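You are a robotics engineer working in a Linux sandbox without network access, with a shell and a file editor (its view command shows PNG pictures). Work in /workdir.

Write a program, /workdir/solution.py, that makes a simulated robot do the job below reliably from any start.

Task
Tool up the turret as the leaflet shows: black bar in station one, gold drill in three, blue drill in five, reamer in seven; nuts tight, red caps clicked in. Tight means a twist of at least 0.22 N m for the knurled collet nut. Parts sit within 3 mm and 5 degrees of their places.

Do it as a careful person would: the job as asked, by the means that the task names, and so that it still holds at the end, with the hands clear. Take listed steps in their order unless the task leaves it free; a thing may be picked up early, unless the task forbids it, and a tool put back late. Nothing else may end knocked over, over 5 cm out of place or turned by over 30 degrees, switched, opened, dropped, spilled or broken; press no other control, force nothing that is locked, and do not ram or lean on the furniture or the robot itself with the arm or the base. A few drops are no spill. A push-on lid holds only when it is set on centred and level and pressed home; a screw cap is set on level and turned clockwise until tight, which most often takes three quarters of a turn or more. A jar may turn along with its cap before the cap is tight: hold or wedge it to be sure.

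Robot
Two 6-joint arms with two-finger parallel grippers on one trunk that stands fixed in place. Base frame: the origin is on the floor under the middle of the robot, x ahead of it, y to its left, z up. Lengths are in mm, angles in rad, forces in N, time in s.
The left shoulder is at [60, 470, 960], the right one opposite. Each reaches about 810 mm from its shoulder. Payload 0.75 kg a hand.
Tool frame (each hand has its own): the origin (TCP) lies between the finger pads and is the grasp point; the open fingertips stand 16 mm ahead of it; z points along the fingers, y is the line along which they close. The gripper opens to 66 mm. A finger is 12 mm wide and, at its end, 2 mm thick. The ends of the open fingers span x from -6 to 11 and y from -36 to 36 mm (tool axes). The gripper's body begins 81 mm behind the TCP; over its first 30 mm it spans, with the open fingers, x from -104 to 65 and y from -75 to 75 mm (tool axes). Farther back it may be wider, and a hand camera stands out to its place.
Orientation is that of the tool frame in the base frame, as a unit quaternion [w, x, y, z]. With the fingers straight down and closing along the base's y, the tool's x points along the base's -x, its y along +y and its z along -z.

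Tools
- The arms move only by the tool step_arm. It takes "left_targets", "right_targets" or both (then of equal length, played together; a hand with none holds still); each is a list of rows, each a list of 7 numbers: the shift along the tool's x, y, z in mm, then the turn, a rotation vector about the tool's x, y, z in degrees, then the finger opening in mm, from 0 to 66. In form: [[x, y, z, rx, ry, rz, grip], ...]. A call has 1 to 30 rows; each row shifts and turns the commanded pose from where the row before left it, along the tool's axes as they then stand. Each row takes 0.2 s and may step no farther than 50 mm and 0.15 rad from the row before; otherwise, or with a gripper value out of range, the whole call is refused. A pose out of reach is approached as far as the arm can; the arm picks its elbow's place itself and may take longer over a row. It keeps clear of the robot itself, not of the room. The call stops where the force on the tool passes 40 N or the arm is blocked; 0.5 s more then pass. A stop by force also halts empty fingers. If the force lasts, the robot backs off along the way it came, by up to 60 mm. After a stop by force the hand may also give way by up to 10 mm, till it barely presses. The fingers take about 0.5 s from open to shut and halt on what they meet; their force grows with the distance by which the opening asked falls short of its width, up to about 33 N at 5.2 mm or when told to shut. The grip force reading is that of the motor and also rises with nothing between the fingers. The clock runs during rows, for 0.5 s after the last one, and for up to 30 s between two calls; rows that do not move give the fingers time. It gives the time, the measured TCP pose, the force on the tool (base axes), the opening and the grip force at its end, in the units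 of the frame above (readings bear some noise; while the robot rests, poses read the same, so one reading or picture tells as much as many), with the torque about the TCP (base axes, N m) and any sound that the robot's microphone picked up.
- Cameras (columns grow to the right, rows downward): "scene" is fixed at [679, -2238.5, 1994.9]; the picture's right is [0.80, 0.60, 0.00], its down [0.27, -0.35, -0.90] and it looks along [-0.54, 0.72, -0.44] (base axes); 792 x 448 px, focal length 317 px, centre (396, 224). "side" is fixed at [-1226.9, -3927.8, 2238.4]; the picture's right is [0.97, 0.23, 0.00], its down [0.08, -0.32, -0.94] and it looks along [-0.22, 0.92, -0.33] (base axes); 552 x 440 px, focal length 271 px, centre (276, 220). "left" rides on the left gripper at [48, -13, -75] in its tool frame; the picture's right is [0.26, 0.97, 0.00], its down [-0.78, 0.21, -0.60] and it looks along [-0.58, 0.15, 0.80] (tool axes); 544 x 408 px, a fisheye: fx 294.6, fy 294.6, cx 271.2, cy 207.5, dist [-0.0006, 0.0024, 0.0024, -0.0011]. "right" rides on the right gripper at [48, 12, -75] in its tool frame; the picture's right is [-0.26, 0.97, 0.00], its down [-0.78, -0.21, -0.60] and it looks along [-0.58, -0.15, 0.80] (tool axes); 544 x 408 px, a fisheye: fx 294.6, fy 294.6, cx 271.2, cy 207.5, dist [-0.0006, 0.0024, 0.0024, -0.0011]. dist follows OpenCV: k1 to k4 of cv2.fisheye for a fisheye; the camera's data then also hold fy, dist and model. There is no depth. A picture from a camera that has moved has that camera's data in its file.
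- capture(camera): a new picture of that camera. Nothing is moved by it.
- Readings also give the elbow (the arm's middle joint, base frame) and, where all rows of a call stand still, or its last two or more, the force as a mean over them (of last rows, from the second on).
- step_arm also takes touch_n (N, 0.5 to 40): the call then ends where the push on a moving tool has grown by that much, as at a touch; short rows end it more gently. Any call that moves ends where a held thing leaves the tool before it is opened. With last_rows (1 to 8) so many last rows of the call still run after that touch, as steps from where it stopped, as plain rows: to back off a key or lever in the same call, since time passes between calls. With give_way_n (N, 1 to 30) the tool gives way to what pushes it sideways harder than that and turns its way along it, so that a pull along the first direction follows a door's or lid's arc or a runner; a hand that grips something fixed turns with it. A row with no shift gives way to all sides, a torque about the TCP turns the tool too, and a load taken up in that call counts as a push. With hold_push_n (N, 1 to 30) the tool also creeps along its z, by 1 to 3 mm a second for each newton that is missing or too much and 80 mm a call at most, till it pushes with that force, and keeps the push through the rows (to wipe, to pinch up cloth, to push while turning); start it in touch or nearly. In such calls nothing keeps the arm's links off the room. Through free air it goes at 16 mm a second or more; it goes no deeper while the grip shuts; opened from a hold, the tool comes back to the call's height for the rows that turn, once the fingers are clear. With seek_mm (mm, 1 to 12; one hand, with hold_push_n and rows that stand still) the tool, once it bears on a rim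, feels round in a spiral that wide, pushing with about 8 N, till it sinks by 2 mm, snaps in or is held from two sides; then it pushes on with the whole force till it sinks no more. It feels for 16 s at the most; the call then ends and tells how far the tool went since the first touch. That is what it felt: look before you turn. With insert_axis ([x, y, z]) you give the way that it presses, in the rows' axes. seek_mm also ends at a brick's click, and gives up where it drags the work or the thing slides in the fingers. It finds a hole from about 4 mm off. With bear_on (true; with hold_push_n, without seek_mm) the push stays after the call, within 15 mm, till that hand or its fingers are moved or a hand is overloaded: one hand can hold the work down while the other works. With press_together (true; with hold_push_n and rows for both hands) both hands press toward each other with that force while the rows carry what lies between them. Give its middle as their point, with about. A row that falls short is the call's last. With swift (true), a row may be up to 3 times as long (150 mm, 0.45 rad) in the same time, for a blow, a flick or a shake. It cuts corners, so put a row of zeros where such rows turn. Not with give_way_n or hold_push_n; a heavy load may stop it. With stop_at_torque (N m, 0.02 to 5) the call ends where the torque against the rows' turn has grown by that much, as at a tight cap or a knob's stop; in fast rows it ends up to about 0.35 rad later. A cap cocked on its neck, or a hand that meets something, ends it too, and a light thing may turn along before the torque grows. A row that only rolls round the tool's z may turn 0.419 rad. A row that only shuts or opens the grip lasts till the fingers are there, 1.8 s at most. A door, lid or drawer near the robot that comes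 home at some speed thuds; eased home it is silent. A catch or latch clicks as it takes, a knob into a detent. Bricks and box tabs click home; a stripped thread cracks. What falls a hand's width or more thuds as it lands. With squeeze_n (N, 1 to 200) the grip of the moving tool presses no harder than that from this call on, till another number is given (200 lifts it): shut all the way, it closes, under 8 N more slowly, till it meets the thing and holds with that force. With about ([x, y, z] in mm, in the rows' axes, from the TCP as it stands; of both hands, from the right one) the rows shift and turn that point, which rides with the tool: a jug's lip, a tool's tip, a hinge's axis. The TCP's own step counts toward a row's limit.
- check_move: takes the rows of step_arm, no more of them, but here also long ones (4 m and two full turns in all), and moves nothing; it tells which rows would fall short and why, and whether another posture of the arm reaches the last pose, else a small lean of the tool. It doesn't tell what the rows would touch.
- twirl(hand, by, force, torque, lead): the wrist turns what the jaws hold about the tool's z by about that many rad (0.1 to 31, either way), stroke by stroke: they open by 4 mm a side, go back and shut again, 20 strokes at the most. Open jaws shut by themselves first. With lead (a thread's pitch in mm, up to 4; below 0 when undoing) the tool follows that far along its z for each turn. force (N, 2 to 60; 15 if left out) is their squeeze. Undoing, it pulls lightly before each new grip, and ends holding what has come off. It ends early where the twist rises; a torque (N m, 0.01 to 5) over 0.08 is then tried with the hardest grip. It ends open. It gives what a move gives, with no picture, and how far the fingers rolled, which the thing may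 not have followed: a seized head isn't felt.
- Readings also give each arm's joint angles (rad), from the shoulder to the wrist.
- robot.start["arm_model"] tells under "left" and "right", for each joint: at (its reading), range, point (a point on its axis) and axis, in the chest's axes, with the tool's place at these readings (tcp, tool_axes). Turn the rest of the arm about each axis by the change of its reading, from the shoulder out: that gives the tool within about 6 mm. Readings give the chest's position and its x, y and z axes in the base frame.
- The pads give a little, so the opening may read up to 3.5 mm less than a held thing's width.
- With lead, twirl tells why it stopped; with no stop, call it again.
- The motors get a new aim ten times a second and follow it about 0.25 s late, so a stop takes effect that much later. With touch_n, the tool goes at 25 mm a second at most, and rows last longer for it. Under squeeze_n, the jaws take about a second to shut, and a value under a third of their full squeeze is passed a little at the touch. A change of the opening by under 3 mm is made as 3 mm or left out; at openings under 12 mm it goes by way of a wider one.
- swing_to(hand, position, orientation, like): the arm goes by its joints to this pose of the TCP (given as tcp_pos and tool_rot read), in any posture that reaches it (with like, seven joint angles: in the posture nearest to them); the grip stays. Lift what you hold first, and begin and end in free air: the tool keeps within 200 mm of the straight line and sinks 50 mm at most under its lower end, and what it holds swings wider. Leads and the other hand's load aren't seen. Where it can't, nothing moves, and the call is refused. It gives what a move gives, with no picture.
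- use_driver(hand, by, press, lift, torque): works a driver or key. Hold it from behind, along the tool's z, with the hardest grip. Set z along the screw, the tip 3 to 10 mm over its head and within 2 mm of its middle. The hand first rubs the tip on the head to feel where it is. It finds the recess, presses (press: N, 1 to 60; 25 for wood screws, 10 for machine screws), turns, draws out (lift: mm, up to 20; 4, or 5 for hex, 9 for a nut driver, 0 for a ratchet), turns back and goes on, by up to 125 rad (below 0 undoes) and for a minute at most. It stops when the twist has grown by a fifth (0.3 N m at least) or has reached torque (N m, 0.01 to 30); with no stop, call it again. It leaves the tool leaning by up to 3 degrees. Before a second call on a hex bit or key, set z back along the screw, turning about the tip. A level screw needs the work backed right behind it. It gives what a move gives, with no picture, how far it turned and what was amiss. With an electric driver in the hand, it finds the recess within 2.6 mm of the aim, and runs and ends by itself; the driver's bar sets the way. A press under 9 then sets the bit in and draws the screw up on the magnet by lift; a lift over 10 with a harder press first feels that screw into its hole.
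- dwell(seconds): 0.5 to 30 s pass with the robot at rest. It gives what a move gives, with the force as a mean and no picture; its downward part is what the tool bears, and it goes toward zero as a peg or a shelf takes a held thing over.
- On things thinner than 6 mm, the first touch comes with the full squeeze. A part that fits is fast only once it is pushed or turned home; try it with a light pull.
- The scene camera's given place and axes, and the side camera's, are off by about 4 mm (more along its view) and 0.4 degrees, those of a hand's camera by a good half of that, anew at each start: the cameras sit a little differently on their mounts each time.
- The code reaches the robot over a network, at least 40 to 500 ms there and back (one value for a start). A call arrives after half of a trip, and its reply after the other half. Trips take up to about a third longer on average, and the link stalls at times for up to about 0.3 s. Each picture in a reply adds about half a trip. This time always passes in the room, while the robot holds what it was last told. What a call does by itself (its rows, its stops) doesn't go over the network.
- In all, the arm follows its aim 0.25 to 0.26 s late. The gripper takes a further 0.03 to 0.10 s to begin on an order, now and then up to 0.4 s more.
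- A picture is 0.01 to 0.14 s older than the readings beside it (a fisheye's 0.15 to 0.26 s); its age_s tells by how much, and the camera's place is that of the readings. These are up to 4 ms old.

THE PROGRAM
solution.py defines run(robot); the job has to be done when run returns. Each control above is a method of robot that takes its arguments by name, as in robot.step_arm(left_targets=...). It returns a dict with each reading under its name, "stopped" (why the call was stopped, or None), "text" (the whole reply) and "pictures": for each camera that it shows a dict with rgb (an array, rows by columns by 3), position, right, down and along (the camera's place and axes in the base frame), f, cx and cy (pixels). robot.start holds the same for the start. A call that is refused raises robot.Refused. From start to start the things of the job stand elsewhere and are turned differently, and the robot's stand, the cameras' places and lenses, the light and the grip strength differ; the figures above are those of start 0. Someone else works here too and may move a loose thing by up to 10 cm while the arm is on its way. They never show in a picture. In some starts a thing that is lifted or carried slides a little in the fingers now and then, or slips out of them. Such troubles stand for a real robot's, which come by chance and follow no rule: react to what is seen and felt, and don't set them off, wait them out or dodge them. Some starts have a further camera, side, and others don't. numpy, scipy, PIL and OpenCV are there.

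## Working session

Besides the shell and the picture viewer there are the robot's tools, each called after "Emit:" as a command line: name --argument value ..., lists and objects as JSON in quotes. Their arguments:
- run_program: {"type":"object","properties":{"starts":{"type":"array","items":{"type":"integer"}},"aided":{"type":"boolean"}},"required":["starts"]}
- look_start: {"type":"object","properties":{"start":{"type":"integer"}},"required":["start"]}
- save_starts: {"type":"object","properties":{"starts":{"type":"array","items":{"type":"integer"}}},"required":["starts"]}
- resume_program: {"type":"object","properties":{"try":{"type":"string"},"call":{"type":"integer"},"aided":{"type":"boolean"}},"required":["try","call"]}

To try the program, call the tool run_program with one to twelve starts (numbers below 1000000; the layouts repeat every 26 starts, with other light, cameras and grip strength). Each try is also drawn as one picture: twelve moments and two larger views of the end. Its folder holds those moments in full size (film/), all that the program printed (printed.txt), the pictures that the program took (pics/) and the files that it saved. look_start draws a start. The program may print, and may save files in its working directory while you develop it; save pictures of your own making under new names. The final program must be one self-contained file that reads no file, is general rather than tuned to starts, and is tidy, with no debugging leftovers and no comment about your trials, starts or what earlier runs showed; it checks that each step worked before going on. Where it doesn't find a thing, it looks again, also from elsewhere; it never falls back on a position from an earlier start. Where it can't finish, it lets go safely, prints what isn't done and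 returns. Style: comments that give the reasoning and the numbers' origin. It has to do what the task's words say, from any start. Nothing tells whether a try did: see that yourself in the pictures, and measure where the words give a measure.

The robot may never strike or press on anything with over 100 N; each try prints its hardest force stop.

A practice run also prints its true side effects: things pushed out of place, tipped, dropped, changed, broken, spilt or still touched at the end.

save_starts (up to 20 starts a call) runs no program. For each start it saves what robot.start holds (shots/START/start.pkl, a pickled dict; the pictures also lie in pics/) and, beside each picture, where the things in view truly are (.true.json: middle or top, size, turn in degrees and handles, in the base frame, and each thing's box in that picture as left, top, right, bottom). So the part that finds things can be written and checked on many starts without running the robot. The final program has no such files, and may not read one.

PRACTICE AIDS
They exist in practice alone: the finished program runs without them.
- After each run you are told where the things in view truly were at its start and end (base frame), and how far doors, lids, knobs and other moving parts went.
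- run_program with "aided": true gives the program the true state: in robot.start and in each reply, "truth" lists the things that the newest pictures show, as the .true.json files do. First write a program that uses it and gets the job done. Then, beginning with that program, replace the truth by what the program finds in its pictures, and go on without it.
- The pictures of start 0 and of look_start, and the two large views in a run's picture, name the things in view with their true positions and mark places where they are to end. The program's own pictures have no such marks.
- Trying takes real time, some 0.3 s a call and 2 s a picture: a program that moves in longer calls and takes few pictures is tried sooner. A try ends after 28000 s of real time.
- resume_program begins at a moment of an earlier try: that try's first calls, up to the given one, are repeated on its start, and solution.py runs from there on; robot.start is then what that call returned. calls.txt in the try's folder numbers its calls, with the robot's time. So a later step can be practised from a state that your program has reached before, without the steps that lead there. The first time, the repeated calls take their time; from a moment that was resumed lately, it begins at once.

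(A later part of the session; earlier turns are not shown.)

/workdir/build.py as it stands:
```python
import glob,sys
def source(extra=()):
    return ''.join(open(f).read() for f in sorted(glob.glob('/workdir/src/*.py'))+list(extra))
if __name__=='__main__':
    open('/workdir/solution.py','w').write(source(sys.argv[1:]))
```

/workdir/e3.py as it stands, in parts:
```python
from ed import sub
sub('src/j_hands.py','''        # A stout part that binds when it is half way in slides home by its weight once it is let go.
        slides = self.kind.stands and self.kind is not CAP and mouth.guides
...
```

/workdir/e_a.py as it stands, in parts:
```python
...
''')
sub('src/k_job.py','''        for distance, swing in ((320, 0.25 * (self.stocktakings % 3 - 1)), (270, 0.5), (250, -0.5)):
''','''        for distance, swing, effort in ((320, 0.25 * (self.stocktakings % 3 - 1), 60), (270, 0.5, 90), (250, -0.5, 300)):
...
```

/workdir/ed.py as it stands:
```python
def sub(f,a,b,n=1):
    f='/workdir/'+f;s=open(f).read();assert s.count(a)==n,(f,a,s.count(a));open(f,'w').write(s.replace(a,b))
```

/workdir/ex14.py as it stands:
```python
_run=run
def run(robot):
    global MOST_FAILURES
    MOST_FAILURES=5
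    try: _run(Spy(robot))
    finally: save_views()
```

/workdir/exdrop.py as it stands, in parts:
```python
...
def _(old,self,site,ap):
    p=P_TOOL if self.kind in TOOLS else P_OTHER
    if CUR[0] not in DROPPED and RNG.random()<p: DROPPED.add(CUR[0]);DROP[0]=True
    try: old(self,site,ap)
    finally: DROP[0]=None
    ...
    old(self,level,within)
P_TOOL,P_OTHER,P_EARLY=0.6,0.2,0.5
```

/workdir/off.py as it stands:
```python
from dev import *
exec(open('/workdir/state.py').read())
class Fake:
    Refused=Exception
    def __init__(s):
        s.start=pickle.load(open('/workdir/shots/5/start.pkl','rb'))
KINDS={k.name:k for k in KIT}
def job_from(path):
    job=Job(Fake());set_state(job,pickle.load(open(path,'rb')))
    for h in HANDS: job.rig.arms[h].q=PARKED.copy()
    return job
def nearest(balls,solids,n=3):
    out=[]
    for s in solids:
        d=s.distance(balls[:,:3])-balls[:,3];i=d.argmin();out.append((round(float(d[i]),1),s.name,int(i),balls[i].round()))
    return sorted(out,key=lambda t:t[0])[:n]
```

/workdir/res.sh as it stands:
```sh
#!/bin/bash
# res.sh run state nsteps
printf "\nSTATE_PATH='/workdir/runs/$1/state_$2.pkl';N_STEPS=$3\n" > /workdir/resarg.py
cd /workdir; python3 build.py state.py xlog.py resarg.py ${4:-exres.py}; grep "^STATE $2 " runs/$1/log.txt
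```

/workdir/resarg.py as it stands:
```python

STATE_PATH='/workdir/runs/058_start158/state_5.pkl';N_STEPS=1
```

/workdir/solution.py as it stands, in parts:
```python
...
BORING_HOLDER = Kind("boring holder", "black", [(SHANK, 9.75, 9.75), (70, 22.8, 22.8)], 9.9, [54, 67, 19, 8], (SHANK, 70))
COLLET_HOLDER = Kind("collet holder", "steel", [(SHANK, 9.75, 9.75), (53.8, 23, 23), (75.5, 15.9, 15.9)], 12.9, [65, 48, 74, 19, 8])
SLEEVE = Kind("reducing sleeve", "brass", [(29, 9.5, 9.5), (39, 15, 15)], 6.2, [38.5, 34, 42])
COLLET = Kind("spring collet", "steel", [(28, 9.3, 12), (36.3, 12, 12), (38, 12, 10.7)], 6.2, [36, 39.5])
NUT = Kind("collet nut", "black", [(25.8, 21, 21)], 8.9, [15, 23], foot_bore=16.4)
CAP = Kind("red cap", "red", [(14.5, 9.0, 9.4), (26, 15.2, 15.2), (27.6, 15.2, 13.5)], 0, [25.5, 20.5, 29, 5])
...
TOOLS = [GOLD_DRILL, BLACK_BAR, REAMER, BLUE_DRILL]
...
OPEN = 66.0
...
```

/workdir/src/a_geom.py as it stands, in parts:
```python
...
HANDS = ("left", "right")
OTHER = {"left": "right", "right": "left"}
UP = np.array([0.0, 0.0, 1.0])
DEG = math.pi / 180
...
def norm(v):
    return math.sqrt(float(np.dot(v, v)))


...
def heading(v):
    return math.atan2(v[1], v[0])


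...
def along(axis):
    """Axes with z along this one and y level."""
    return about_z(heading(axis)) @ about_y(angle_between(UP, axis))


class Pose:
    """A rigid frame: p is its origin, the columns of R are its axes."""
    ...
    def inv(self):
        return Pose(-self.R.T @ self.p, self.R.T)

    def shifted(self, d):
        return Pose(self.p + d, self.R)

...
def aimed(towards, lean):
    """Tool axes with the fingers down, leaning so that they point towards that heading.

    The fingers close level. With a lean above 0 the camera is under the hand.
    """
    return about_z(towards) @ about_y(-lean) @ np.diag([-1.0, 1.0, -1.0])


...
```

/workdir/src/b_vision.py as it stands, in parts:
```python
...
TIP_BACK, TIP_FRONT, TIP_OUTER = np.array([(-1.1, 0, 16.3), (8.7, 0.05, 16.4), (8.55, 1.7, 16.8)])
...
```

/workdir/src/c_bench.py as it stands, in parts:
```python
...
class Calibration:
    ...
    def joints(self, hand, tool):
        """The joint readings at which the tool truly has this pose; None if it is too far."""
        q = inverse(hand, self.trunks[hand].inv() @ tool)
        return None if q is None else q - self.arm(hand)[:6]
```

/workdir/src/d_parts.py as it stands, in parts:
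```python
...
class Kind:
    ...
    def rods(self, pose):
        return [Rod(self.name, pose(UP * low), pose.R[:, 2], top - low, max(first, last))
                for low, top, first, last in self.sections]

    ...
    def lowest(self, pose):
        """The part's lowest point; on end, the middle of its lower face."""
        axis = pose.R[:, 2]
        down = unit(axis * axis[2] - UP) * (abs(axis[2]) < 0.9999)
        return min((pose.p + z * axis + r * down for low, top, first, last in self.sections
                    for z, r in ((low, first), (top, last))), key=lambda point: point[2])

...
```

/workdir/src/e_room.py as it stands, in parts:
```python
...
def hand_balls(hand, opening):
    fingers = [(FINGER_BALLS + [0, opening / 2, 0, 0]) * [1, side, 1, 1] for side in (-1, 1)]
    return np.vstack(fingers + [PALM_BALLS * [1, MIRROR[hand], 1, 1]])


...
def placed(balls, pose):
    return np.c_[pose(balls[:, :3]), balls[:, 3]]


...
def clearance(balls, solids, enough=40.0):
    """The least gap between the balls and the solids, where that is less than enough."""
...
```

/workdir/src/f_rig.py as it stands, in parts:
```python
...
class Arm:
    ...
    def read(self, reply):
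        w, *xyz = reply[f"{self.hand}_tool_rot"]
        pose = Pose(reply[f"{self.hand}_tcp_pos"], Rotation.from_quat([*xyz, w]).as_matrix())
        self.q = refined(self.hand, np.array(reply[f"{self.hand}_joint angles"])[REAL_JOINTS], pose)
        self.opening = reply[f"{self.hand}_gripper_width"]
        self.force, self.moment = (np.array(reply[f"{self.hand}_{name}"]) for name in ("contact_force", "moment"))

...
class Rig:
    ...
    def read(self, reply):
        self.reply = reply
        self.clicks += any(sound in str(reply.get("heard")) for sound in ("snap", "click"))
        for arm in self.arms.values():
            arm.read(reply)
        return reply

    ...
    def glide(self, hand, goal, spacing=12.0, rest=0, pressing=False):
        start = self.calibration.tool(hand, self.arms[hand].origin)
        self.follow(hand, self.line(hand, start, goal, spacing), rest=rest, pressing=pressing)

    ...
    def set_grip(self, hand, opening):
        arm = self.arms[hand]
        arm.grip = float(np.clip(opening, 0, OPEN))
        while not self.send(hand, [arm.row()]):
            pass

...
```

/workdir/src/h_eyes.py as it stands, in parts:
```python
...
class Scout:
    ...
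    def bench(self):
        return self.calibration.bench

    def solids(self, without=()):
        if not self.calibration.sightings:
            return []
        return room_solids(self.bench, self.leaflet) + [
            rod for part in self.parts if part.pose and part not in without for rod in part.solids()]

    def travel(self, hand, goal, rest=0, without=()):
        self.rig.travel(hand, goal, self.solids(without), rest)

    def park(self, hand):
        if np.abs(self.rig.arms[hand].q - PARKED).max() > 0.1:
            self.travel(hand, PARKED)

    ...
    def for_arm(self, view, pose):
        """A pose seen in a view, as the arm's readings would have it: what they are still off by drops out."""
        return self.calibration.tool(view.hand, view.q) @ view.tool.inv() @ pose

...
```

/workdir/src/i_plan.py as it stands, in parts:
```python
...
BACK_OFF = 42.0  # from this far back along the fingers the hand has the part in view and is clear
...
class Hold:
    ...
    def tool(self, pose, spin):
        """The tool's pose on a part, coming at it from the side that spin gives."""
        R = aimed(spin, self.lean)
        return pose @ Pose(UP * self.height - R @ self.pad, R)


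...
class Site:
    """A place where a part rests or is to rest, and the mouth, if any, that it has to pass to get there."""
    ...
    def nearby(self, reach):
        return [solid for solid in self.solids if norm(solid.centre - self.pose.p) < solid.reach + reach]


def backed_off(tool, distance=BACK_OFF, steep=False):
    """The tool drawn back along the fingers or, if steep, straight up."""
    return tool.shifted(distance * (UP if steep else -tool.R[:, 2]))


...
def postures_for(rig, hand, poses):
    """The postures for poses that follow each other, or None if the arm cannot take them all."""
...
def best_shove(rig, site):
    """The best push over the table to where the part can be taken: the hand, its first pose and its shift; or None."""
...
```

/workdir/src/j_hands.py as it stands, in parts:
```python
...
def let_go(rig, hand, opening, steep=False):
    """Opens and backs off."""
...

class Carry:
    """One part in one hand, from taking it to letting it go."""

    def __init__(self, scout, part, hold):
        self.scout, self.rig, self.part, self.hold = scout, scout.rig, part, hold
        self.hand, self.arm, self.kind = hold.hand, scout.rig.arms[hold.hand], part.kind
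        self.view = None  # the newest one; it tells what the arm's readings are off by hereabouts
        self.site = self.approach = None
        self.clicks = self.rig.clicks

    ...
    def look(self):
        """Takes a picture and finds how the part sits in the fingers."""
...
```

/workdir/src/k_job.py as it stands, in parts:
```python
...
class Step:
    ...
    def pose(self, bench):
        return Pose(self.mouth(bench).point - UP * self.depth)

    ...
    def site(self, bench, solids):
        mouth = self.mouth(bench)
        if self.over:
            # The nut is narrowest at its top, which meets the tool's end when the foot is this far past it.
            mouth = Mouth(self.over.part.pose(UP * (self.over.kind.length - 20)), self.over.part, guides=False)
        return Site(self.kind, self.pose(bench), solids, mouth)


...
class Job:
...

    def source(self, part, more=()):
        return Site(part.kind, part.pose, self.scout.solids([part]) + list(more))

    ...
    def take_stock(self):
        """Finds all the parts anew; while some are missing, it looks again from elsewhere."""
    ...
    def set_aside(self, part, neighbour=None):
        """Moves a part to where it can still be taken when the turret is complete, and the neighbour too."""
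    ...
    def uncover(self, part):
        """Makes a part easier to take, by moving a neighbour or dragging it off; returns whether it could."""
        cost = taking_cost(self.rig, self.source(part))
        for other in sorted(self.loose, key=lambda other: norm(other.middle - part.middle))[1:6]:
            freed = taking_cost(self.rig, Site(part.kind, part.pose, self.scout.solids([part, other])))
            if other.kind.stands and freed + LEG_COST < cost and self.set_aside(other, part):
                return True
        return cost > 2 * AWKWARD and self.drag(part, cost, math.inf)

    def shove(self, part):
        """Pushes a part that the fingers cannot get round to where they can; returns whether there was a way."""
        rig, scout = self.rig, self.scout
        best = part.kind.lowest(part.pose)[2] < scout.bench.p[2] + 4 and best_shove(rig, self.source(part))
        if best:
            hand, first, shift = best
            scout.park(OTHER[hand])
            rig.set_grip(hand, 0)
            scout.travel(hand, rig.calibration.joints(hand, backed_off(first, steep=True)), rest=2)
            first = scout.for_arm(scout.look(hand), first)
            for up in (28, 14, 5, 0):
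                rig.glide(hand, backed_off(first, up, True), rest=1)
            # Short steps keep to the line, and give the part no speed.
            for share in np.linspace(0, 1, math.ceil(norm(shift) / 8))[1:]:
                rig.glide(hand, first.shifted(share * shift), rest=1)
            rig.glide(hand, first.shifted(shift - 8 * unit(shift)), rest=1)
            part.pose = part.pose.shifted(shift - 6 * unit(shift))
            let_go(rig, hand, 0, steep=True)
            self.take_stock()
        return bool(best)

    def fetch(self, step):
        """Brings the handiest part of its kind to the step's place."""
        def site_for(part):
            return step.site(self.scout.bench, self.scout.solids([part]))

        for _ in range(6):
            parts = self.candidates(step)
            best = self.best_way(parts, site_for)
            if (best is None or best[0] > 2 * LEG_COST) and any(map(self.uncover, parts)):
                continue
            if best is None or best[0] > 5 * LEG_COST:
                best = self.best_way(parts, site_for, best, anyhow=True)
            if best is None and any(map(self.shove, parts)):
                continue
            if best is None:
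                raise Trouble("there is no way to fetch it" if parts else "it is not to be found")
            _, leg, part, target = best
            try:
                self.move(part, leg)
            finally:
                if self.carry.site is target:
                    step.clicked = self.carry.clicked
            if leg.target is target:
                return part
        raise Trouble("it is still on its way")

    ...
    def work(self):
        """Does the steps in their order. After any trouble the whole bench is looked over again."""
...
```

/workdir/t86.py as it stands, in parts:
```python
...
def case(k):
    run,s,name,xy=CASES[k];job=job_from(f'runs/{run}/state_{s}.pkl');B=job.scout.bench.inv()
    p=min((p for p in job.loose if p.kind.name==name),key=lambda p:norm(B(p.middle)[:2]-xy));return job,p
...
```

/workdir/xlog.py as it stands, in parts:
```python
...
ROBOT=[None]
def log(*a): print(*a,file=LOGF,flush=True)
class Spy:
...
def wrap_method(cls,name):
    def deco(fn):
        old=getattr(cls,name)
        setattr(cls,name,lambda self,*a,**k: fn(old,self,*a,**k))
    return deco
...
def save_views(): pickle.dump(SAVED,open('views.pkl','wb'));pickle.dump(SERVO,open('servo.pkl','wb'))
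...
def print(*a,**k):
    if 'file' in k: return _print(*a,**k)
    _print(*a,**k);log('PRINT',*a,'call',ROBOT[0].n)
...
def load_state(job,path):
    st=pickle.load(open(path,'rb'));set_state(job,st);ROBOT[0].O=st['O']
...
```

```bash
cd /workdir && cat > t93.py <<'EOF'
from t86 import *
for k in map(int,sys.argv[1:]):
    job,p=case(k);Bi=job.scout.bench.inv();rig=job.rig;site=job.source(p);way=np.array([0,-1.,0]);distance=210
    kind=site.kind;rods, solids = kind.rods(site.pose), site.nearby(distance + 330)
    tip = site.pose(UP * kind.balance) * [1, 1, 0] + UP * (kind.lowest(site.pose)[2] + 4);out=[]
    for hand, towards, lean in itertools.product(HANDS, np.arange(24) * 15 * DEG, np.arange(-40, 51, 10) * DEG):
        R, own = aimed(heading(way) + towards, lean), hand_balls(hand, 0)
        poses = (Pose(tip - back * way - R @ (TIP_BACK + TIP_FRONT) / 2, R) for back in range(10, 90, 2))
        first = next((tool for tool in poses if clearance(placed(own, tool), rods) > 6), None)
        postures = first and postures_for(rig, hand, [first, first.shifted(UP * BACK_OFF), first.shifted(way * distance)])
        if postures:
            swept = [first.shifted(UP * up) for up in (20, BACK_OFF)] + [first.shifted(way * d) for d in range(0, distance + 11, 10)]
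            b=np.vstack([placed(own, tool.shifted(3 * UP)) for tool in swept]);n=nearest(b,solids,1)[0]
            out.append((n[0],hand,round(towards/DEG),round(lean/DEG),n[1],'ball',n[2]%len(own),own[n[2]%len(own)].round(),'pose',n[2]//len(own),Bi(first.p).round()))
    for o in sorted(out,key=lambda o:-o[0])[:8]: print(o)
EOF
ulimit -v 3000000; python3 t93.py 2 5 | sed 's/array//g;s/np.float64//g' | cut -c1-220
```

```text
(-3.0, 'right', 120, 20, 'reducing sleeve', 'ball', 72, ([ 12.,  10., -24.,   8.]), 'pose', 2, ([  15., -157.,   21.]))
(-4.6, 'right', 105, 20, 'reducing sleeve', 'ball', 72, ([ 12.,  10., -24.,   8.]), 'pose', 2, ([  15., -159.,   21.]))
(-6.4, 'right', 285, -20, 'reducing sleeve', 'ball', 20, ([-10., -10., -24.,   8.]), 'pose', 2, ([   8., -163.,   18.]))
(-7.9, 'right', 120, 10, 'reamer', 'ball', 80, ([-10., -66., -86.,  18.]), 'pose', 10, ([  17., -158.,   21.]))
(-8.9, 'right', 90, 30, 'reducing sleeve', 'ball', 72, ([ 12.,  10., -24.,   8.]), 'pose', 2, ([  12., -162.,   20.]))
(-9.4, 'right', 105, 10, 'collet holder', 'ball', 91, ([-10.,  66., -86.,  18.]), 'pose', 2, ([  17., -160.,   21.]))
(-10.1, 'right', 135, 20, 'reamer', 'ball', 80, ([-10., -66., -86.,  18.]), 'pose', 11, ([  15., -156.,   21.]))
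(-10.4, 'right', 150, 50, 'reducing sleeve', 'ball', 73, ([ 14.,  12., -32.,   9.]), 'pose', 2, ([  11., -129.,   17.]))
(-5.2, 'right', 105, 10, 'gold drill', 'ball', 71, ([ 10.,   8., -15.,   6.]), 'pose', 2, ([  26., -193.,   21.]))
(-5.8, 'right', 90, 10, 'gold drill', 'ball', 71, ([ 10.,   8., -15.,   6.]), 'pose', 2, ([  26., -195.,   21.]))
(-6.7, 'right', 90, 0, 'tool rack', 'ball', 18, ([-4., -6., -6.,  5.]), 'pose', 2, ([  29., -195.,   20.]))
(-7.5, 'right', 135, 40, 'gold drill', 'ball', 59, ([ -7.,   8., -15.,   6.]), 'pose', 2, ([  20., -188.,   19.]))
(-8.9, 'right', 240, -20, 'gold drill', 'ball', 20, ([-10., -10., -24.,   8.]), 'pose', 3, ([  17., -190.,   18.]))
(-9.1, 'right', 75, 30, 'gold drill', 'ball', 72, ([ 12.,  10., -24.,   8.]), 'pose', 3, ([  21., -194.,   20.]))
(-9.2, 'right', 75, 10, 'gold drill', 'ball', 71, ([ 10.,   8., -15.,   6.]), 'pose', 2, ([  26., -193.,   21.]))
(-9.2, 'right', 255, -20, 'gold drill', 'ball', 19, ([ -7.,  -8., -15.,   6.]), 'pose', 2, ([  17., -192.,   18.]))
```

```bash
cd /workdir && python3 - <<'EOF'
from ed import sub
K='src/k_job.py'
s=open(K).read()
a=s.index('    def shove(self, part):');b=s.index('    def fetch(self, step):')
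s=s[:a]+'''    def shove(self, part):
        """Pushes a part that the fingers cannot get round to where they can, or makes room for that; returns whether it could."""
        if part.kind.lowest(part.pose)[2] > self.scout.bench.p[2] + 4:
            return False
        for other in self.neighbours(part, 3):
            best = best_shove(self.rig, Site(part.kind, part.pose, self.scout.solids([part, other])))
            if best and other is part:
                shove(self.scout, part, *best)
                self.take_stock()
                return True
            if best and self.set_aside(other):
                return True
        return False

'''+s[b:]
open(K,'w').write(s)
sub(K,'''        for other in sorted(self.loose, key=lambda other: norm(other.middle - part.middle))[1:6]:''','''        for other in self.neighbours(part, 5)[1:]:''')
sub(K,'''    def source(self, part, more=()):''','''    def neighbours(self, part, count):
        """The part itself and so many of the loose ones nearest to it."""
        return sorted(self.loose, key=lambda other: norm(other.middle - part.middle))[:count + 1]

    def source(self, part, more=()):''')
sub('src/j_hands.py','''class Carry:
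''','''def shove(scout, part, hand, first, shift):
    """Comes down behind a part with the fingers shut, and pushes it along."""
    rig = scout.rig
    scout.park(OTHER[hand])
    rig.set_grip(hand, 0)
    scout.travel(hand, rig.calibration.joints(hand, backed_off(first, steep=True)), rest=2)
    first = scout.for_arm(scout.look(hand), first)
    for height in (28, 14, 5, 0):
        rig.glide(hand, backed_off(first, height, steep=True), rest=1)
    # Short steps keep to the line and give the part no speed. The last one goes back, to get off it.
    shares = np.linspace(0, 1, math.ceil(norm(shift) / 8))
    for share in (*shares[1:], shares[-2]):
        rig.glide(hand, first.shifted(share * shift), rest=1)
    part.pose = part.pose.shifted(shift)
    let_go(rig, hand, 0, steep=True)
    rig.set_grip(hand, OPEN)


class Carry:
''')
open('xlog.py','a').write('''_shove=shove
def shove(scout,part,hand,first,shift):
    log('SHOVE',part.kind.name,hand,scout.bench.inv()(first.p),first.R[:,2],shift,'call',ROBOT[0].n);_shove(scout,part,hand,first,shift)
_makeshift=makeshift
def makeshift(rig,site):
    r=_makeshift(rig,site);log('MAKESHIFT',site.kind.name,len(site.holds));return r
@wrap_method(Scout,'close_ups')
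def _(old,self,t):
    r=old(self,t);log('CLOSE',self.bench.inv()(t),[v.index for v in r]);return r
''')
open('exres2.py','w').write('''class Enough(Exception): pass
def run(robot):
    global MOST_FAILURES
    MOST_FAILURES=4
    R=Spy(robot);job=Job(R);load_state(job,STATE_PATH);n0=sum(s.done for s in job.steps);old=job.do
    first=next(s for s in job.steps if s.ready and not s.done)
    def do(step):
        if step is not first: raise Enough
        old(step)
        if sum(s.done for s in job.steps)>=n0+N_STEPS: raise Enough
    job.do=do
    try: job.work()
    except Enough: print('ENOUGH',first,first.done)
    finally: save_views()
''')
EOF
./res.sh 061_start190 8 1 exres2.py; grep "^STATE 7 " runs/061_start193/log.txt
```

```text
STATE 8 call 367 t 577.4
STATE 7 call 355 t 515.3
```

Emit:
resume_program --try "061_start190" --call 367 --aided true

```text
start 190: the program ran to its end; ended at 1091 s after 243 calls; force stops 0; side effects: none; picture: runs/062_start190/film.png
truly, at the start (base frame, mm): boring holder middle [618.0, 421.0, 775.0], turned -55.0 degrees; reducing sleeve middle [426.0, -24.0, 759.0], turned -73.0 degrees; boring holder middle [586.0, 157.0, 775.0], turned 95.0 degrees; reducing sleeve middle [621.0, 94.0, 759.0], turned -108.0 degrees; collet holder middle [410.0, 468.0, 778.0], turned 118.0 degrees; collet holder middle [313.0, 297.0, 778.0], turned 130.0 degrees; spring collet middle [272.0, -213.0, 759.0], turned -70.0 degrees; twist drill middle [505.0, -73.0, 801.0], turned -90.0 degrees; boring bar middle [505.0, -127.0, 794.0], turned -90.0 degrees; reamer middle [505.0, -182.0, 796.0], turned -90.0 degrees; short spot drill middle [505.0, -238.0, 785.0], turned -90.0 degrees; knurled collet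 nut middle [511.0, 499.0, 753.0], turned -34.0 degrees; knurled collet nut middle [299.0, 380.0, 753.0], turned -53.0 degrees; blanking cap middle [298.0, 93.0, 754.0], turned 161.0 degrees; blanking cap middle [273.0, -9.0, 754.0], turned 179.0 degrees; blanking cap middle [339.0, -340.0, 754.0], turned 149.0 degrees
truly, at the end (base frame, mm): boring holder middle [618.0, 421.0, 775.0], turned -55.0 degrees; reducing sleeve middle [364.0, -102.0, 781.0], turned 57.0 degrees; boring holder middle [586.0, 157.0, 775.0], turned 95.0 degrees; reducing sleeve middle [621.0, 94.0, 759.0], turned -108.0 degrees; collet holder middle [445.0, 37.0, 804.0], turned 175.0 degrees; spring collet middle [446.0, 37.0, 835.0], turned 94.0 degrees; collet holder middle [445.0, 203.0, 804.0], turned 128.0 degrees; spring collet middle [445.0, 203.0, 835.0], turned -120.0 degrees; twist drill middle [505.0, -73.0, 801.0], turned -90.0 degrees; boring bar middle [505.0, -127.0, 794.0], turned -90.0 degrees; reamer middle [505.0, -182.0, 796.0], turned -90.0 degrees; knurled collet nut middle [511.0, 499.0, 753.0], turned -34.0 degrees; knurled collet nut middle [299.0, 380.0, 753.0], turned -53.0 degrees; blanking cap middle [386.0, 179.0, 802.0], turned -60.0 degrees; blanking cap middle [504.0, 61.0, 802.0], turned -98.0 degrees; blanking cap middle [386.0, 61.0, 802.0], turned 48.0 degrees
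ENOUGH the spring collet of station 3 True
```

```bash
cd /workdir && grep -vE "^   (feel|lower)" runs/062_start190/log.txt | sed 's/array//g' | cut -c1-210; ./res.sh 061_start193 7 1 exres2.py
```

```text
REVIEW red2 0.76/407 red4 0.78/607 red6 0.73/345 red8 0.77/598 col7 0.64/616 col3 0.63/545 spr7 0.58/266
CLOSE [   8.1 -204.9   17.9] [16, 17, 18]
CLOSE [  36.2 -178.1   52.5] [19, 20, 21]
REVIEW red2 0.76/526 red4 0.79/605 red6 0.76/595 red8 0.76/596 col7 0.66/882 col3 0.65/923 spr7 0.53/435
CLOSE [  16.3 -199.6   11.4] [40, 41, 42]
STOCK missing [] odd [('spring collet', ([  16., -200.,   12.]), 82)] call 90
STATE 0 call 90 t 784.1
DO the spring collet of station 3 3 f 0
MAKESHIFT spring collet 0
ASIDE reducing sleeve
TAKE reducing sleeve right lean 20 h38 spin 200 open 46 cost 0.1 [ -19.  -144.1   -0.2] lift 22.0 call 90 t 784.1
  confirm v [43, 44] [1, 1] a0.71 c1.00 flip-0.54 d [-0.1  0.   0.1] T[ 0.1  0.1 -0.4] t0/0 y-73
  look v45 a0.69 n97 dfoot [ 0.7 -0.6 -0.5] dax 2.0 corr [-0.2  0.1  0.3] T[ 0.2 -0.4  0.4] t2/2 y-74
 PUT [ -80. -220.   22.] spin 200 cost 0.1 lift 22.0 w 29.1 call 105
  look v46 a0.58 n98 dfoot [0.3 0.1 0.3] dax 1.2 corr [ 0.2 -0.1 -0.1] T[ 0.2 -0.6 -0.4] t1/1 y57
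ASIDE True
MAKESHIFT spring collet 0
SHOVE spring collet right [  14.7 -157.5   20.6] [ 0.3  0.2 -0.9] [  -0. -250.    0.] call 120
REVIEW red2 0.77/410 red4 0.77/555 red6 0.76/586 red8 0.75/548 col7 0.68/723 col3 0.65/986 spr7 0.64/354
CLOSE [  37.9 -447.    10.7] [64, 65, 66]
STOCK missing [] odd [('spring collet', ([  38., -447.,   11.]), 82)] call 205
TAKE spring collet right lean 50 h36 spin 355 open 40 cost 1.1 [  46.1 -429.9    8. ] lift 27.0 call 205 t 1034.6
  confirm v [67, 68] [1, 1] a0.55 c1.00 flip-0.19 d [ 0.3 -0.1  1.1] T[-0.3  0.1 -0.3] t84/83 y177
  look v69 a0.62 n94 dfoot [ 0.9  0.3 -1.4] dax 1.1 corr [ 0.1  0.2 -0.1] T[-0.1  0.1  1. ] t83/83 y176
 PUT [  0.7 -83.6  76.6] spin 105 cost 0.7 lift 47.0 w 23.4 call 220
  look v70 a0.55 n96 dfoot [-0.1  0.2 -0.2] dax 0.5 corr [-0.1  0.3 -0.1] T[-0.3 -1.  -0.3] t1/0 y94
  mouth [-0.5  0.  -0.5] a0.57 T[ 0.2 -0.   0.7] t0/1 y175
 AT the spring collet of station 3 v [71] a0.45 c1.00 n85 [ 0.6 -0.6 76. ] home True T[0.2 0.8 0. ] t0/1 y94 t 1090.8
PRINT ENOUGH the spring collet of station 3 True call 243
STATE 7 call 355 t 515.3
```

```bash
cd /workdir && python3 - <<'EOF'
s=open('exdrop.py').read()
s=s.replace("p=P_TOOL if self.kind in TOOLS else P_OTHER","p={NUT:.4,BORING_HOLDER:.35,COLLET_HOLDER:.25,COLLET:.2,SLEEVE:.08,CAP:.04}.get(self.kind,.04)").replace("P_TOOL,P_OTHER,P_EARLY=0.6,0.2,0.5","P_EARLY=0")
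open('exdrop.py','w').write(s)
EOF
sed -i 's/MOST_FAILURES=5/MOST_FAILURES=4/' ex14.py; python3 build.py state.py xlog.py exdrop.py ex14.py; python3 -c "import ast;ast.parse(open('solution.py').read())"; cp -r src bak/src_c14b
```

```text
(no output)
```

Emit:
run_program --starts '[200,201,202,203,204,205,206,207,209,210,211,214]' --aided true

```text
start 200: the program ran to its end; ended at 3390 s after 1718 calls; force stops 0; side effects: none; picture: runs/063_start200/film.png
truly, at the start (base frame, mm): boring holder middle [661.0, 295.0, 775.0], turned 109.0 degrees; reducing sleeve middle [301.0, 30.0, 759.0], turned -146.0 degrees; boring holder middle [402.0, 185.0, 775.0], turned 81.0 degrees; reducing sleeve middle [354.0, 51.0, 759.0], turned -170.0 degrees; collet holder middle [373.0, 105.0, 778.0], turned 91.0 degrees; spring collet middle [644.0, -195.0, 759.0], turned 116.0 degrees; collet holder middle [639.0, 393.0, 778.0], turned -54.0 degrees; spring collet middle [495.0, -450.0, 759.0], turned -153.0 degrees; twist drill middle [555.0, -172.0, 801.0], turned -90.0 degrees; boring bar middle [555.0, -227.0, 794.0], turned -90.0 degrees; reamer middle [555.0, -282.0, 796.0], turned -90.0 degrees; knurled collet nut middle [312.0, 197.0, 753.0], turned -3.0 degrees; knurled collet nut middle [386.0, 301.0, 753.0], turned 1.0 degrees; blanking cap middle [606.0, -413.0, 754.0], turned 159.0 degrees; blanking cap middle [673.0, -293.0, 754.0], turned 57.0 degrees; blanking cap middle [339.0, -103.0, 754.0], turned 156.0 degrees
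truly, at the end (base frame, mm): boring holder middle [578.0, 20.0, 801.0], turned 156.0 degrees; reducing sleeve middle [579.0, 20.0, 827.0], turned 155.0 degrees; boring holder middle [412.0, 20.0, 801.0], turned -113.0 degrees; reducing sleeve middle [412.0, 20.0, 827.0], turned -140.0 degrees; collet holder middle [495.0, -63.0, 804.0], turned -64.0 degrees; collet holder middle [495.0, 103.0, 804.0], turned -74.0 degrees; spring collet middle [495.0, 103.0, 835.0], turned -14.0 degrees; twist drill middle [495.0, -63.0, 872.0], turned 174.0 degrees; boring bar middle [412.0, 20.0, 855.0], turned 16.0 degrees; reamer middle [495.0, 103.0, 867.0], turned -129.0 degrees; short spot drill middle [579.0, 20.0, 846.0], turned -162.0 degrees; knurled collet nut middle [495.0, 103.0, 845.0], turned -135.0 degrees; knurled collet nut middle [495.0, -63.0, 845.0], turned 75.0 degrees; blanking cap middle [554.0, 79.0, 802.0], turned 136.0 degrees; blanking cap middle [436.0, 79.0, 802.0], turned 79.0 degrees; blanking cap middle [436.0, -39.0, 802.0], turned -97.0 degrees
At the collet holder of station 3: forced drop.
At the spring collet of station 3: forced drop.
At the collet nut of station 7: a collet nut has been moved.
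At the collet nut of station 7: forced drop.
At the collet nut of station 3: the collet nut is not where it was.
At the boring holder of station 5: forced drop.
The turret is tooled up.

start 201: the program ran to its end; ended at 2967 s after 1826 calls; force stops 1, the hardest at 40 N; side effects: none; picture: runs/063_start201/film.png
truly, at the start (base frame, mm): boring holder middle [651.0, 228.0, 775.0], turned 82.0 degrees; reducing sleeve middle [344.0, 59.0, 759.0], turned -10.0 degrees; boring holder middle [564.0, 364.0, 775.0], turned 95.0 degrees; reducing sleeve middle [594.0, -463.0, 759.0], turned -122.0 degrees; collet holder middle [386.0, 347.0, 778.0], turned -13.0 degrees; spring collet middle [592.0, -166.0, 759.0], turned -123.0 degrees; collet holder middle [364.0, 246.0, 778.0], turned -26.0 degrees; spring collet middle [348.0, -191.0, 759.0], turned 178.0 degrees; twist drill middle [555.0, -222.0, 801.0], turned -90.0 degrees; reamer middle [555.0, -332.0, 796.0], turned -90.0 degrees; knurled collet nut middle [325.0, 169.0, 753.0], turned 170.0 degrees; knurled collet nut middle [732.0, 215.0, 753.0], turned -146.0 degrees; blanking cap middle [313.0, -300.0, 754.0], turned 47.0 degrees; blanking cap middle [333.0, -104.0, 754.0], turned -25.0 degrees; blanking cap middle [353.0, -11.0, 754.0], turned -95.0 degrees; blanking cap middle [386.0, -158.0, 754.0], turned 24.0 degrees
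truly, at the end (base frame, mm): boring holder middle [578.0, -29.0, 801.0], turned -105.0 degrees; reducing sleeve middle [412.0, -30.0, 827.0], turned -123.0 degrees; boring holder middle [412.0, -30.0, 801.0], turned 37.0 degrees; reducing sleeve middle [578.0, -29.0, 827.0], turned -15.0 degrees; collet holder middle [495.0, -113.0, 804.0], turned 134.0 degrees; collet holder middle [495.0, 53.0, 804.0], turned -106.0 degrees; twist drill middle [495.0, -114.0, 872.0], turned 112.0 degrees; boring bar middle [412.0, -30.0, 855.0], turned 69.0 degrees; reamer middle [495.0, 54.0, 867.0], turned 4.0 degrees; short spot drill middle [578.0, -29.0, 846.0], turned -164.0 degrees; knurled collet nut middle [495.0, 53.0, 845.0], turned 75.0 degrees; knurled collet nut middle [495.0, -113.0, 845.0], turned 22.0 degrees; blanking cap middle [554.0, -88.0, 802.0], turned 175.0 degrees; blanking cap middle [436.0, -89.0, 802.0], turned 95.0 degrees; blanking cap middle [554.0, 29.0, 802.0], turned -144.0 degrees; blanking cap middle [436.0, 29.0, 802.0], turned 77.0 degrees
At the red cap of station 8: something is in the way of the right hand.
At the red cap of station 8: forced drop.
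At the collet holder of station 7: the fingers did not close on the collet holder.
At the collet holder of station 3: forced drop.
At the spring collet of station 7: forced drop.
At the boring holder of station 1: forced drop.
At the black bar of station 1: forced drop.
At the black bar of station 1: the right arm was stopped in row 1 (right hand): the held thing left the tool; the commanded pose is now the measured one.
The turret is tooled up.

start 202: the program ran to its end; ended at 3010 s after 1392 calls; force stops 0; side effects: collet nut on the floor; picture: runs/063_start202/film.png
truly, at the start (base frame, mm): boring holder middle [315.0, 137.0, 775.0], turned -122.0 degrees; reducing sleeve middle [633.0, -314.0, 759.0], turned 168.0 degrees; boring holder middle [348.0, 228.0, 775.0], turned -92.0 degrees; reducing sleeve middle [625.0, -373.0, 759.0], turned -16.0 degrees; collet holder middle [427.0, 332.0, 778.0], turned 43.0 degrees; collet holder middle [601.0, 104.0, 778.0], turned 75.0 degrees; spring collet middle [499.0, -262.0, 759.0], turned -44.0 degrees; twist drill middle [555.0, -223.0, 801.0], turned -90.0 degrees; boring bar middle [555.0, -277.0, 794.0], turned -90.0 degrees; reamer middle [555.0, -332.0, 796.0], turned -90.0 degrees; knurled collet nut middle [422.0, 139.0, 753.0], turned -61.0 degrees; knurled collet nut middle [335.0, -42.0, 753.0], turned -135.0 degrees; blanking cap middle [345.0, 33.0, 754.0], turned -51.0 degrees; blanking cap middle [516.0, -467.0, 754.0], turned -21.0 degrees; blanking cap middle [329.0, -404.0, 754.0], turned 122.0 degrees; blanking cap middle [317.0, -200.0, 754.0], turned -176.0 degrees
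truly, at the end (base frame, mm): boring holder middle [578.0, -30.0, 801.0], turned 165.0 degrees; reducing sleeve middle [411.0, -30.0, 827.0], turned -158.0 degrees; boring holder middle [412.0, -30.0, 801.0], turned 121.0 degrees; reducing sleeve middle [578.0, -30.0, 827.0], turned -63.0 degrees; collet holder middle [495.0, 53.0, 804.0], turned 130.0 degrees; spring collet middle [502.0, -175.0, 759.0], turned 127.0 degrees; collet holder middle [666.0, 12.0, 778.0], turned 16.0 degrees; spring collet middle [495.0, 53.0, 835.0], turned -142.0 degrees; twist drill middle [555.0, -223.0, 801.0], turned -90.0 degrees; boring bar middle [412.0, -30.0, 855.0], turned -57.0 degrees; reamer middle [495.0, 53.0, 867.0], turned 39.0 degrees; short spot drill middle [578.0, -30.0, 846.0], turned -161.0 degrees; knurled collet nut middle [495.0, 53.0, 845.0], turned -154.0 degrees; knurled collet nut middle [278.0, -164.0, 13.0], turned 120.0 degrees; blanking cap middle [554.0, 29.0, 802.0], turned -120.0 degrees; blanking cap middle [436.0, -89.0, 802.0], turned 60.0 degrees
At the collet holder of station 7: forced drop.
At the collet holder of station 3: there is no way to fetch it.
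At the collet holder of station 3: there is no way to fetch it.
At the collet holder of station 3: there is no way to fetch it.
At the collet holder of station 3: there is no way to fetch it.
At the spring collet of station 7: forced drop.
At the collet nut of station 7: forced drop.
Not done: the collet holder of station 3; the spring collet of station 3; the gold drill of station 3; the collet nut of station 3.

start 203: the simulator could not run this start; take another

start 204: the program ran to its end; ended at 3125 s after 1579 calls; force stops 0; side effects: collet nut on the floor; picture: runs/063_start204/film.png
truly, at the start (base frame, mm): boring holder middle [469.0, 421.0, 775.0], turned -70.0 degrees; reducing sleeve middle [414.0, 131.0, 759.0], turned -83.0 degrees; boring holder middle [396.0, 343.0, 775.0], turned -14.0 degrees; reducing sleeve middle [457.0, -494.0, 759.0], turned -36.0 degrees; collet holder middle [331.0, 98.0, 778.0], turned 36.0 degrees; spring collet middle [308.0, -389.0, 759.0], turned 100.0 degrees; collet holder middle [630.0, 52.0, 778.0], turned -32.0 degrees; spring collet middle [344.0, -146.0, 759.0], turned 116.0 degrees; twist drill middle [555.0, -223.0, 801.0], turned -90.0 degrees; boring bar middle [555.0, -277.0, 794.0], turned -90.0 degrees; reamer middle [555.0, -332.0, 796.0], turned -90.0 degrees; knurled collet nut middle [348.0, 176.0, 753.0], turned 168.0 degrees; knurled collet nut middle [641.0, 128.0, 753.0], turned 40.0 degrees; blanking cap middle [507.0, -176.0, 754.0], turned -61.0 degrees; blanking cap middle [320.0, -509.0, 754.0], turned -128.0 degrees
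truly, at the end (base frame, mm): boring holder middle [412.0, -30.0, 801.0], turned -100.0 degrees; reducing sleeve middle [412.0, -30.0, 827.0], turned 165.0 degrees; boring holder middle [578.0, -30.0, 801.0], turned 60.0 degrees; reducing sleeve middle [579.0, -30.0, 827.0], turned -90.0 degrees; collet holder middle [495.0, 53.0, 804.0], turned 78.0 degrees; spring collet middle [308.0, -389.0, 759.0], turned 100.0 degrees; collet holder middle [760.0, -145.0, 763.0], turned 171.0 degrees; spring collet middle [495.0, 54.0, 835.0], turned 168.0 degrees; twist drill middle [555.0, -223.0, 801.0], turned -90.0 degrees; boring bar middle [412.0, -30.0, 855.0], turned 104.0 degrees; reamer middle [495.0, 54.0, 867.0], turned 32.0 degrees; short spot drill middle [579.0, -30.0, 846.0], turned -141.0 degrees; knurled collet nut middle [495.0, 53.0, 845.0], turned 166.0 degrees; blanking cap middle [436.0, 29.0, 802.0], turned -177.0 degrees; blanking cap middle [554.0, -89.0, 802.0], turned 172.0 degrees; blanking cap middle [554.0, 29.0, 802.0], turned 22.0 degrees
At the collet holder of station 3: forced drop.
At the collet holder of station 3: there is no way to fetch it.
At the collet holder of station 3: there is no way to fetch it.
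At the collet holder of station 3: there is no way to fetch it.
At the collet nut of station 7: forced drop.
At the boring holder of station 5: forced drop.
At the boring holder of station 1: the boring holder is not where it was.
At the black bar of station 1: forced drop.
Not done: the collet holder of station 3; the spring collet of station 3; the gold drill of station 3; the collet nut of station 3.

start 205: the program ran to its end; ended at 3763 s after 2154 calls; force stops 3, the hardest at 40 N; side effects: none; picture: runs/063_start205/film.png
truly, at the start (base frame, mm): boring holder middle [389.0, 159.0, 775.0], turned -94.0 degrees; reducing sleeve middle [339.0, -30.0, 759.0], turned 164.0 degrees; boring holder middle [638.0, 147.0, 775.0], turned 66.0 degrees; reducing sleeve middle [339.0, -505.0, 759.0], turned 146.0 degrees; collet holder middle [616.0, 320.0, 778.0], turned 106.0 degrees; collet holder middle [478.0, 110.0, 778.0], turned -93.0 degrees; spring collet middle [628.0, -157.0, 759.0], turned -46.0 degrees; twist drill middle [555.0, -223.0, 801.0], turned -90.0 degrees; boring bar middle [555.0, -277.0, 794.0], turned -90.0 degrees; reamer middle [555.0, -332.0, 796.0], turned -90.0 degrees; short spot drill middle [555.0, -388.0, 785.0], turned -90.0 degrees; knurled collet nut middle [379.0, 304.0, 753.0], turned 110.0 degrees; knurled collet nut middle [545.0, 369.0, 753.0], turned -93.0 degrees; blanking cap middle [313.0, -273.0, 754.0], turned 106.0 degrees; blanking cap middle [508.0, -174.0, 754.0], turned 173.0 degrees; blanking cap middle [314.0, -341.0, 754.0], turned -128.0 degrees
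truly, at the end (base frame, mm): boring holder middle [412.0, -30.0, 801.0], turned -97.0 degrees; reducing sleeve middle [412.0, -31.0, 827.0], turned 24.0 degrees; boring holder middle [578.0, -30.0, 801.0], turned 89.0 degrees; reducing sleeve middle [579.0, -30.0, 827.0], turned -61.0 degrees; collet holder middle [495.0, 53.0, 804.0], turned 177.0 degrees; collet holder middle [495.0, -113.0, 804.0], turned 36.0 degrees; spring collet middle [496.0, 53.0, 835.0], turned 44.0 degrees; twist drill middle [496.0, -113.0, 872.0], turned -115.0 degrees; boring bar middle [412.0, -31.0, 855.0], turned -53.0 degrees; reamer middle [495.0, 53.0, 867.0], turned -76.0 degrees; short spot drill middle [579.0, -30.0, 846.0], turned -176.0 degrees; knurled collet nut middle [495.0, 53.0, 845.0], turned -75.0 degrees; knurled collet nut middle [495.0, -113.0, 845.0], turned 136.0 degrees; blanking cap middle [554.0, -89.0, 802.0], turned -140.0 degrees; blanking cap middle [436.0, 29.0, 802.0], turned -123.0 degrees; blanking cap middle [554.0, 29.0, 802.0], turned -11.0 degrees
At the collet holder of station 3: forced drop.
At the collet holder of station 3: the collet holder is not where it was.
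At the spring collet of station 7: the right arm was stopped in row 5 (right hand): the held thing left the tool; the commanded pose is now the measured one.
At the spring collet of station 7: the right arm was stopped in row 3 (right hand): the held thing left the tool; the commanded pose is now the measured one.
At the spring collet of station 7: the spring collet has shifted too far in the fingers.
At the spring collet of station 3: forced drop.
At the collet nut of station 3: forced drop.
At the boring holder of station 5: the right arm was stopped in row 5 (right hand): the force on the tool passed its limit at 40 N (the readings are from after the stop); the commanded pose is now the measured one.
Putting down the boring holder: forced drop.
At the boring holder of station 1: forced drop.
At the reducing sleeve of station 1: it is not seen in its seat.
The turret is tooled up.

start 206: the simulator could not run this start; take another

start 207: the simulator could not run this start; take another

start 209: the program ran to its end; ended at 2692 s after 1470 calls; force stops 0; side effects: none; picture: runs/063_start209/film.png
truly, at the start (base frame, mm): boring holder middle [335.0, 404.0, 775.0], turned 148.0 degrees; reducing sleeve middle [320.0, 159.0, 759.0], turned 31.0 degrees; boring holder middle [554.0, 149.0, 775.0], turned 95.0 degrees; reducing sleeve middle [618.0, -342.0, 759.0], turned -47.0 degrees; collet holder middle [321.0, 204.0, 763.0], turned -90.0 degrees; collet holder middle [644.0, 342.0, 778.0], turned -71.0 degrees; spring collet middle [274.0, -158.0, 759.0], turned 151.0 degrees; boring bar middle [505.0, -227.0, 794.0], turned -90.0 degrees; knurled collet nut middle [536.0, 411.0, 753.0], turned -13.0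 degrees; knurled collet nut middle [296.0, 297.0, 753.0], turned 178.0 degrees; blanking cap middle [340.0, -363.0, 762.0], turned -127.0 degrees; blanking cap middle [445.0, -133.0, 754.0], turned 153.0 degrees; blanking cap middle [271.0, -214.0, 754.0], turned 0.0 degrees; leaflet middle [773.0, 39.0, 873.0], turned -83.0 degrees
truly, at the end (base frame, mm): boring holder middle [528.0, 20.0, 801.0], turned -7.0 degrees; reducing sleeve middle [527.0, 19.0, 827.0], turned -98.0 degrees; boring holder middle [362.0, 20.0, 801.0], turned 64.0 degrees; reducing sleeve middle [362.0, 20.0, 827.0], turned -13.0 degrees; collet holder middle [445.0, -63.0, 804.0], turned 81.0 degrees; collet holder middle [445.0, 103.0, 804.0], turned 30.0 degrees; twist drill middle [445.0, -63.0, 872.0], turned 6.0 degrees; boring bar middle [362.0, 20.0, 855.0], turned -171.0 degrees; reamer middle [444.0, 104.0, 867.0], turned -127.0 degrees; short spot drill middle [528.0, 20.0, 846.0], turned 176.0 degrees; knurled collet nut middle [445.0, -63.0, 845.0], turned 125.0 degrees; knurled collet nut middle [445.0, 103.0, 845.0], turned 136.0 degrees; blanking cap middle [504.0, -38.0, 802.0], turned 28.0 degrees; blanking cap middle [504.0, 79.0, 802.0], turned 171.0 degrees; blanking cap middle [386.0, -39.0, 802.0], turned 41.0 degrees; blanking cap middle [386.0, 79.0, 802.0], turned -31.0 degrees
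At the collet holder of station 7: forced drop.
At the collet holder of station 7: the fingers did not close on the collet holder.
At the collet nut of station 7: forced drop.
At the collet nut of station 3: forced drop.
At the black bar of station 1: it is not seen in its seat.
The turret is tooled up.

start 210: the simulator could not run this start; take another

start 211: the program ran to its end; ended at 2522 s after 1647 calls; force stops 0; side effects: none; picture: runs/063_start211/film.png
truly, at the start (base frame, mm): boring holder middle [440.0, 299.0, 775.0], turned 180.0 degrees; boring holder middle [378.0, 109.0, 775.0], turned 173.0 degrees; reducing sleeve middle [482.0, -414.0, 759.0], turned -146.0 degrees; collet holder middle [363.0, 344.0, 778.0], turned -130.0 degrees; collet holder middle [660.0, 129.0, 778.0], turned -146.0 degrees; knurled collet nut middle [564.0, 439.0, 753.0], turned 29.0 degrees; knurled collet nut middle [453.0, 175.0, 753.0], turned 19.0 degrees; blanking cap middle [392.0, -34.0, 754.0], turned -164.0 degrees; blanking cap middle [383.0, -262.0, 754.0], turned -64.0 degrees; blanking cap middle [387.0, -170.0, 754.0], turned -80.0 degrees; blanking cap middle [418.0, -95.0, 754.0], turned 11.0 degrees
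truly, at the end (base frame, mm): boring holder middle [462.0, 20.0, 801.0], turned 176.0 degrees; reducing sleeve middle [462.0, 20.0, 827.0], turned 166.0 degrees; boring holder middle [628.0, 20.0, 801.0], turned -56.0 degrees; reducing sleeve middle [629.0, 20.0, 827.0], turned -47.0 degrees; collet holder middle [545.0, 103.0, 804.0], turned 102.0 degrees; collet holder middle [545.0, -63.0, 804.0], turned 159.0 degrees; twist drill middle [545.0, -64.0, 872.0], turned -113.0 degrees; boring bar middle [462.0, 20.0, 855.0], turned -33.0 degrees; reamer middle [545.0, 103.0, 867.0], turned 70.0 degrees; short spot drill middle [629.0, 20.0, 846.0], turned 99.0 degrees; knurled collet nut middle [545.0, -63.0, 845.0], turned 95.0 degrees; knurled collet nut middle [545.0, 103.0, 845.0], turned -155.0 degrees; blanking cap middle [604.0, 79.0, 802.0], turned 174.0 degrees; blanking cap middle [604.0, -39.0, 802.0], turned 154.0 degrees; blanking cap middle [486.0, -39.0, 802.0], turned 123.0 degrees; blanking cap middle [486.0, 79.0, 802.0], turned 91.0 degrees
At the collet holder of station 3: forced drop.
At the spring collet of station 3: forced drop.
At the collet nut of station 3: forced drop.
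At the boring holder of station 5: forced drop.
The turret is tooled up.

start 214: the program ran to its end; ended at 2356 s after 1398 calls; force stops 0; side effects: boring holder on the floor; picture: runs/063_start214/film.png
truly, at the start (base frame, mm): boring holder middle [291.0, 261.0, 775.0], turned 113.0 degrees; reducing sleeve middle [273.0, -190.0, 759.0], turned 75.0 degrees; boring holder middle [343.0, 166.0, 775.0], turned 94.0 degrees; reducing sleeve middle [352.0, -449.0, 759.0], turned -95.0 degrees; collet holder middle [536.0, 404.0, 778.0], turned -179.0 degrees; spring collet middle [458.0, -328.0, 759.0], turned 72.0 degrees; collet holder middle [417.0, 419.0, 763.0], turned -1.0 degrees; spring collet middle [627.0, -242.0, 759.0], turned -47.0 degrees; twist drill middle [505.0, -172.0, 801.0], turned -90.0 degrees; boring bar middle [505.0, -227.0, 794.0], turned -90.0 degrees; reamer middle [505.0, -282.0, 796.0], turned -90.0 degrees; short spot drill middle [505.0, -337.0, 785.0], turned -90.0 degrees; knurled collet nut middle [289.0, -22.0, 753.0], turned -151.0 degrees; knurled collet nut middle [359.0, 285.0, 753.0], turned 2.0 degrees; blanking cap middle [287.0, -102.0, 754.0], turned 98.0 degrees; blanking cap middle [445.0, -119.0, 754.0], turned -99.0 degrees
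truly, at the end (base frame, mm): reducing sleeve middle [527.0, 20.0, 827.0], turned -171.0 degrees; boring holder middle [528.0, 20.0, 801.0], turned -110.0 degrees; reducing sleeve middle [352.0, -449.0, 759.0], turned -95.0 degrees; collet holder middle [445.0, 103.0, 804.0], turned 119.0 degrees; collet holder middle [445.0, -62.0, 804.0], turned -53.0 degrees; twist drill middle [445.0, -62.0, 872.0], turned 78.0 degrees; boring bar middle [505.0, -227.0, 794.0], turned -90.0 degrees; reamer middle [445.0, 103.0, 867.0], turned -128.0 degrees; short spot drill middle [527.0, 20.0, 846.0], turned 166.0 degrees; knurled collet nut middle [445.0, -62.0, 845.0], turned -24.0 degrees; knurled collet nut middle [445.0, 103.0, 845.0], turned 136.0 degrees; blanking cap middle [386.0, -39.0, 802.0], turned 112.0 degrees; blanking cap middle [386.0, 79.0, 802.0], turned -126.0 degrees; blanking cap middle [504.0, 79.0, 802.0], turned 38.0 degrees; blanking cap middle [504.0, -38.0, 802.0], turned 168.0 degrees
At the collet holder of station 7: forced drop.
At the spring collet of station 7: the right arm was stopped in row 1 (right hand): the held thing left the tool; the commanded pose is now the measured one.
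At the boring holder of station 1: forced drop.
At the boring holder of station 1: it is not to be found.
At the boring holder of station 1: it is not to be found.
At the boring holder of station 1: it is not to be found.
Not done: the boring holder of station 1; the reducing sleeve of station 1; the black bar of station 1.
```

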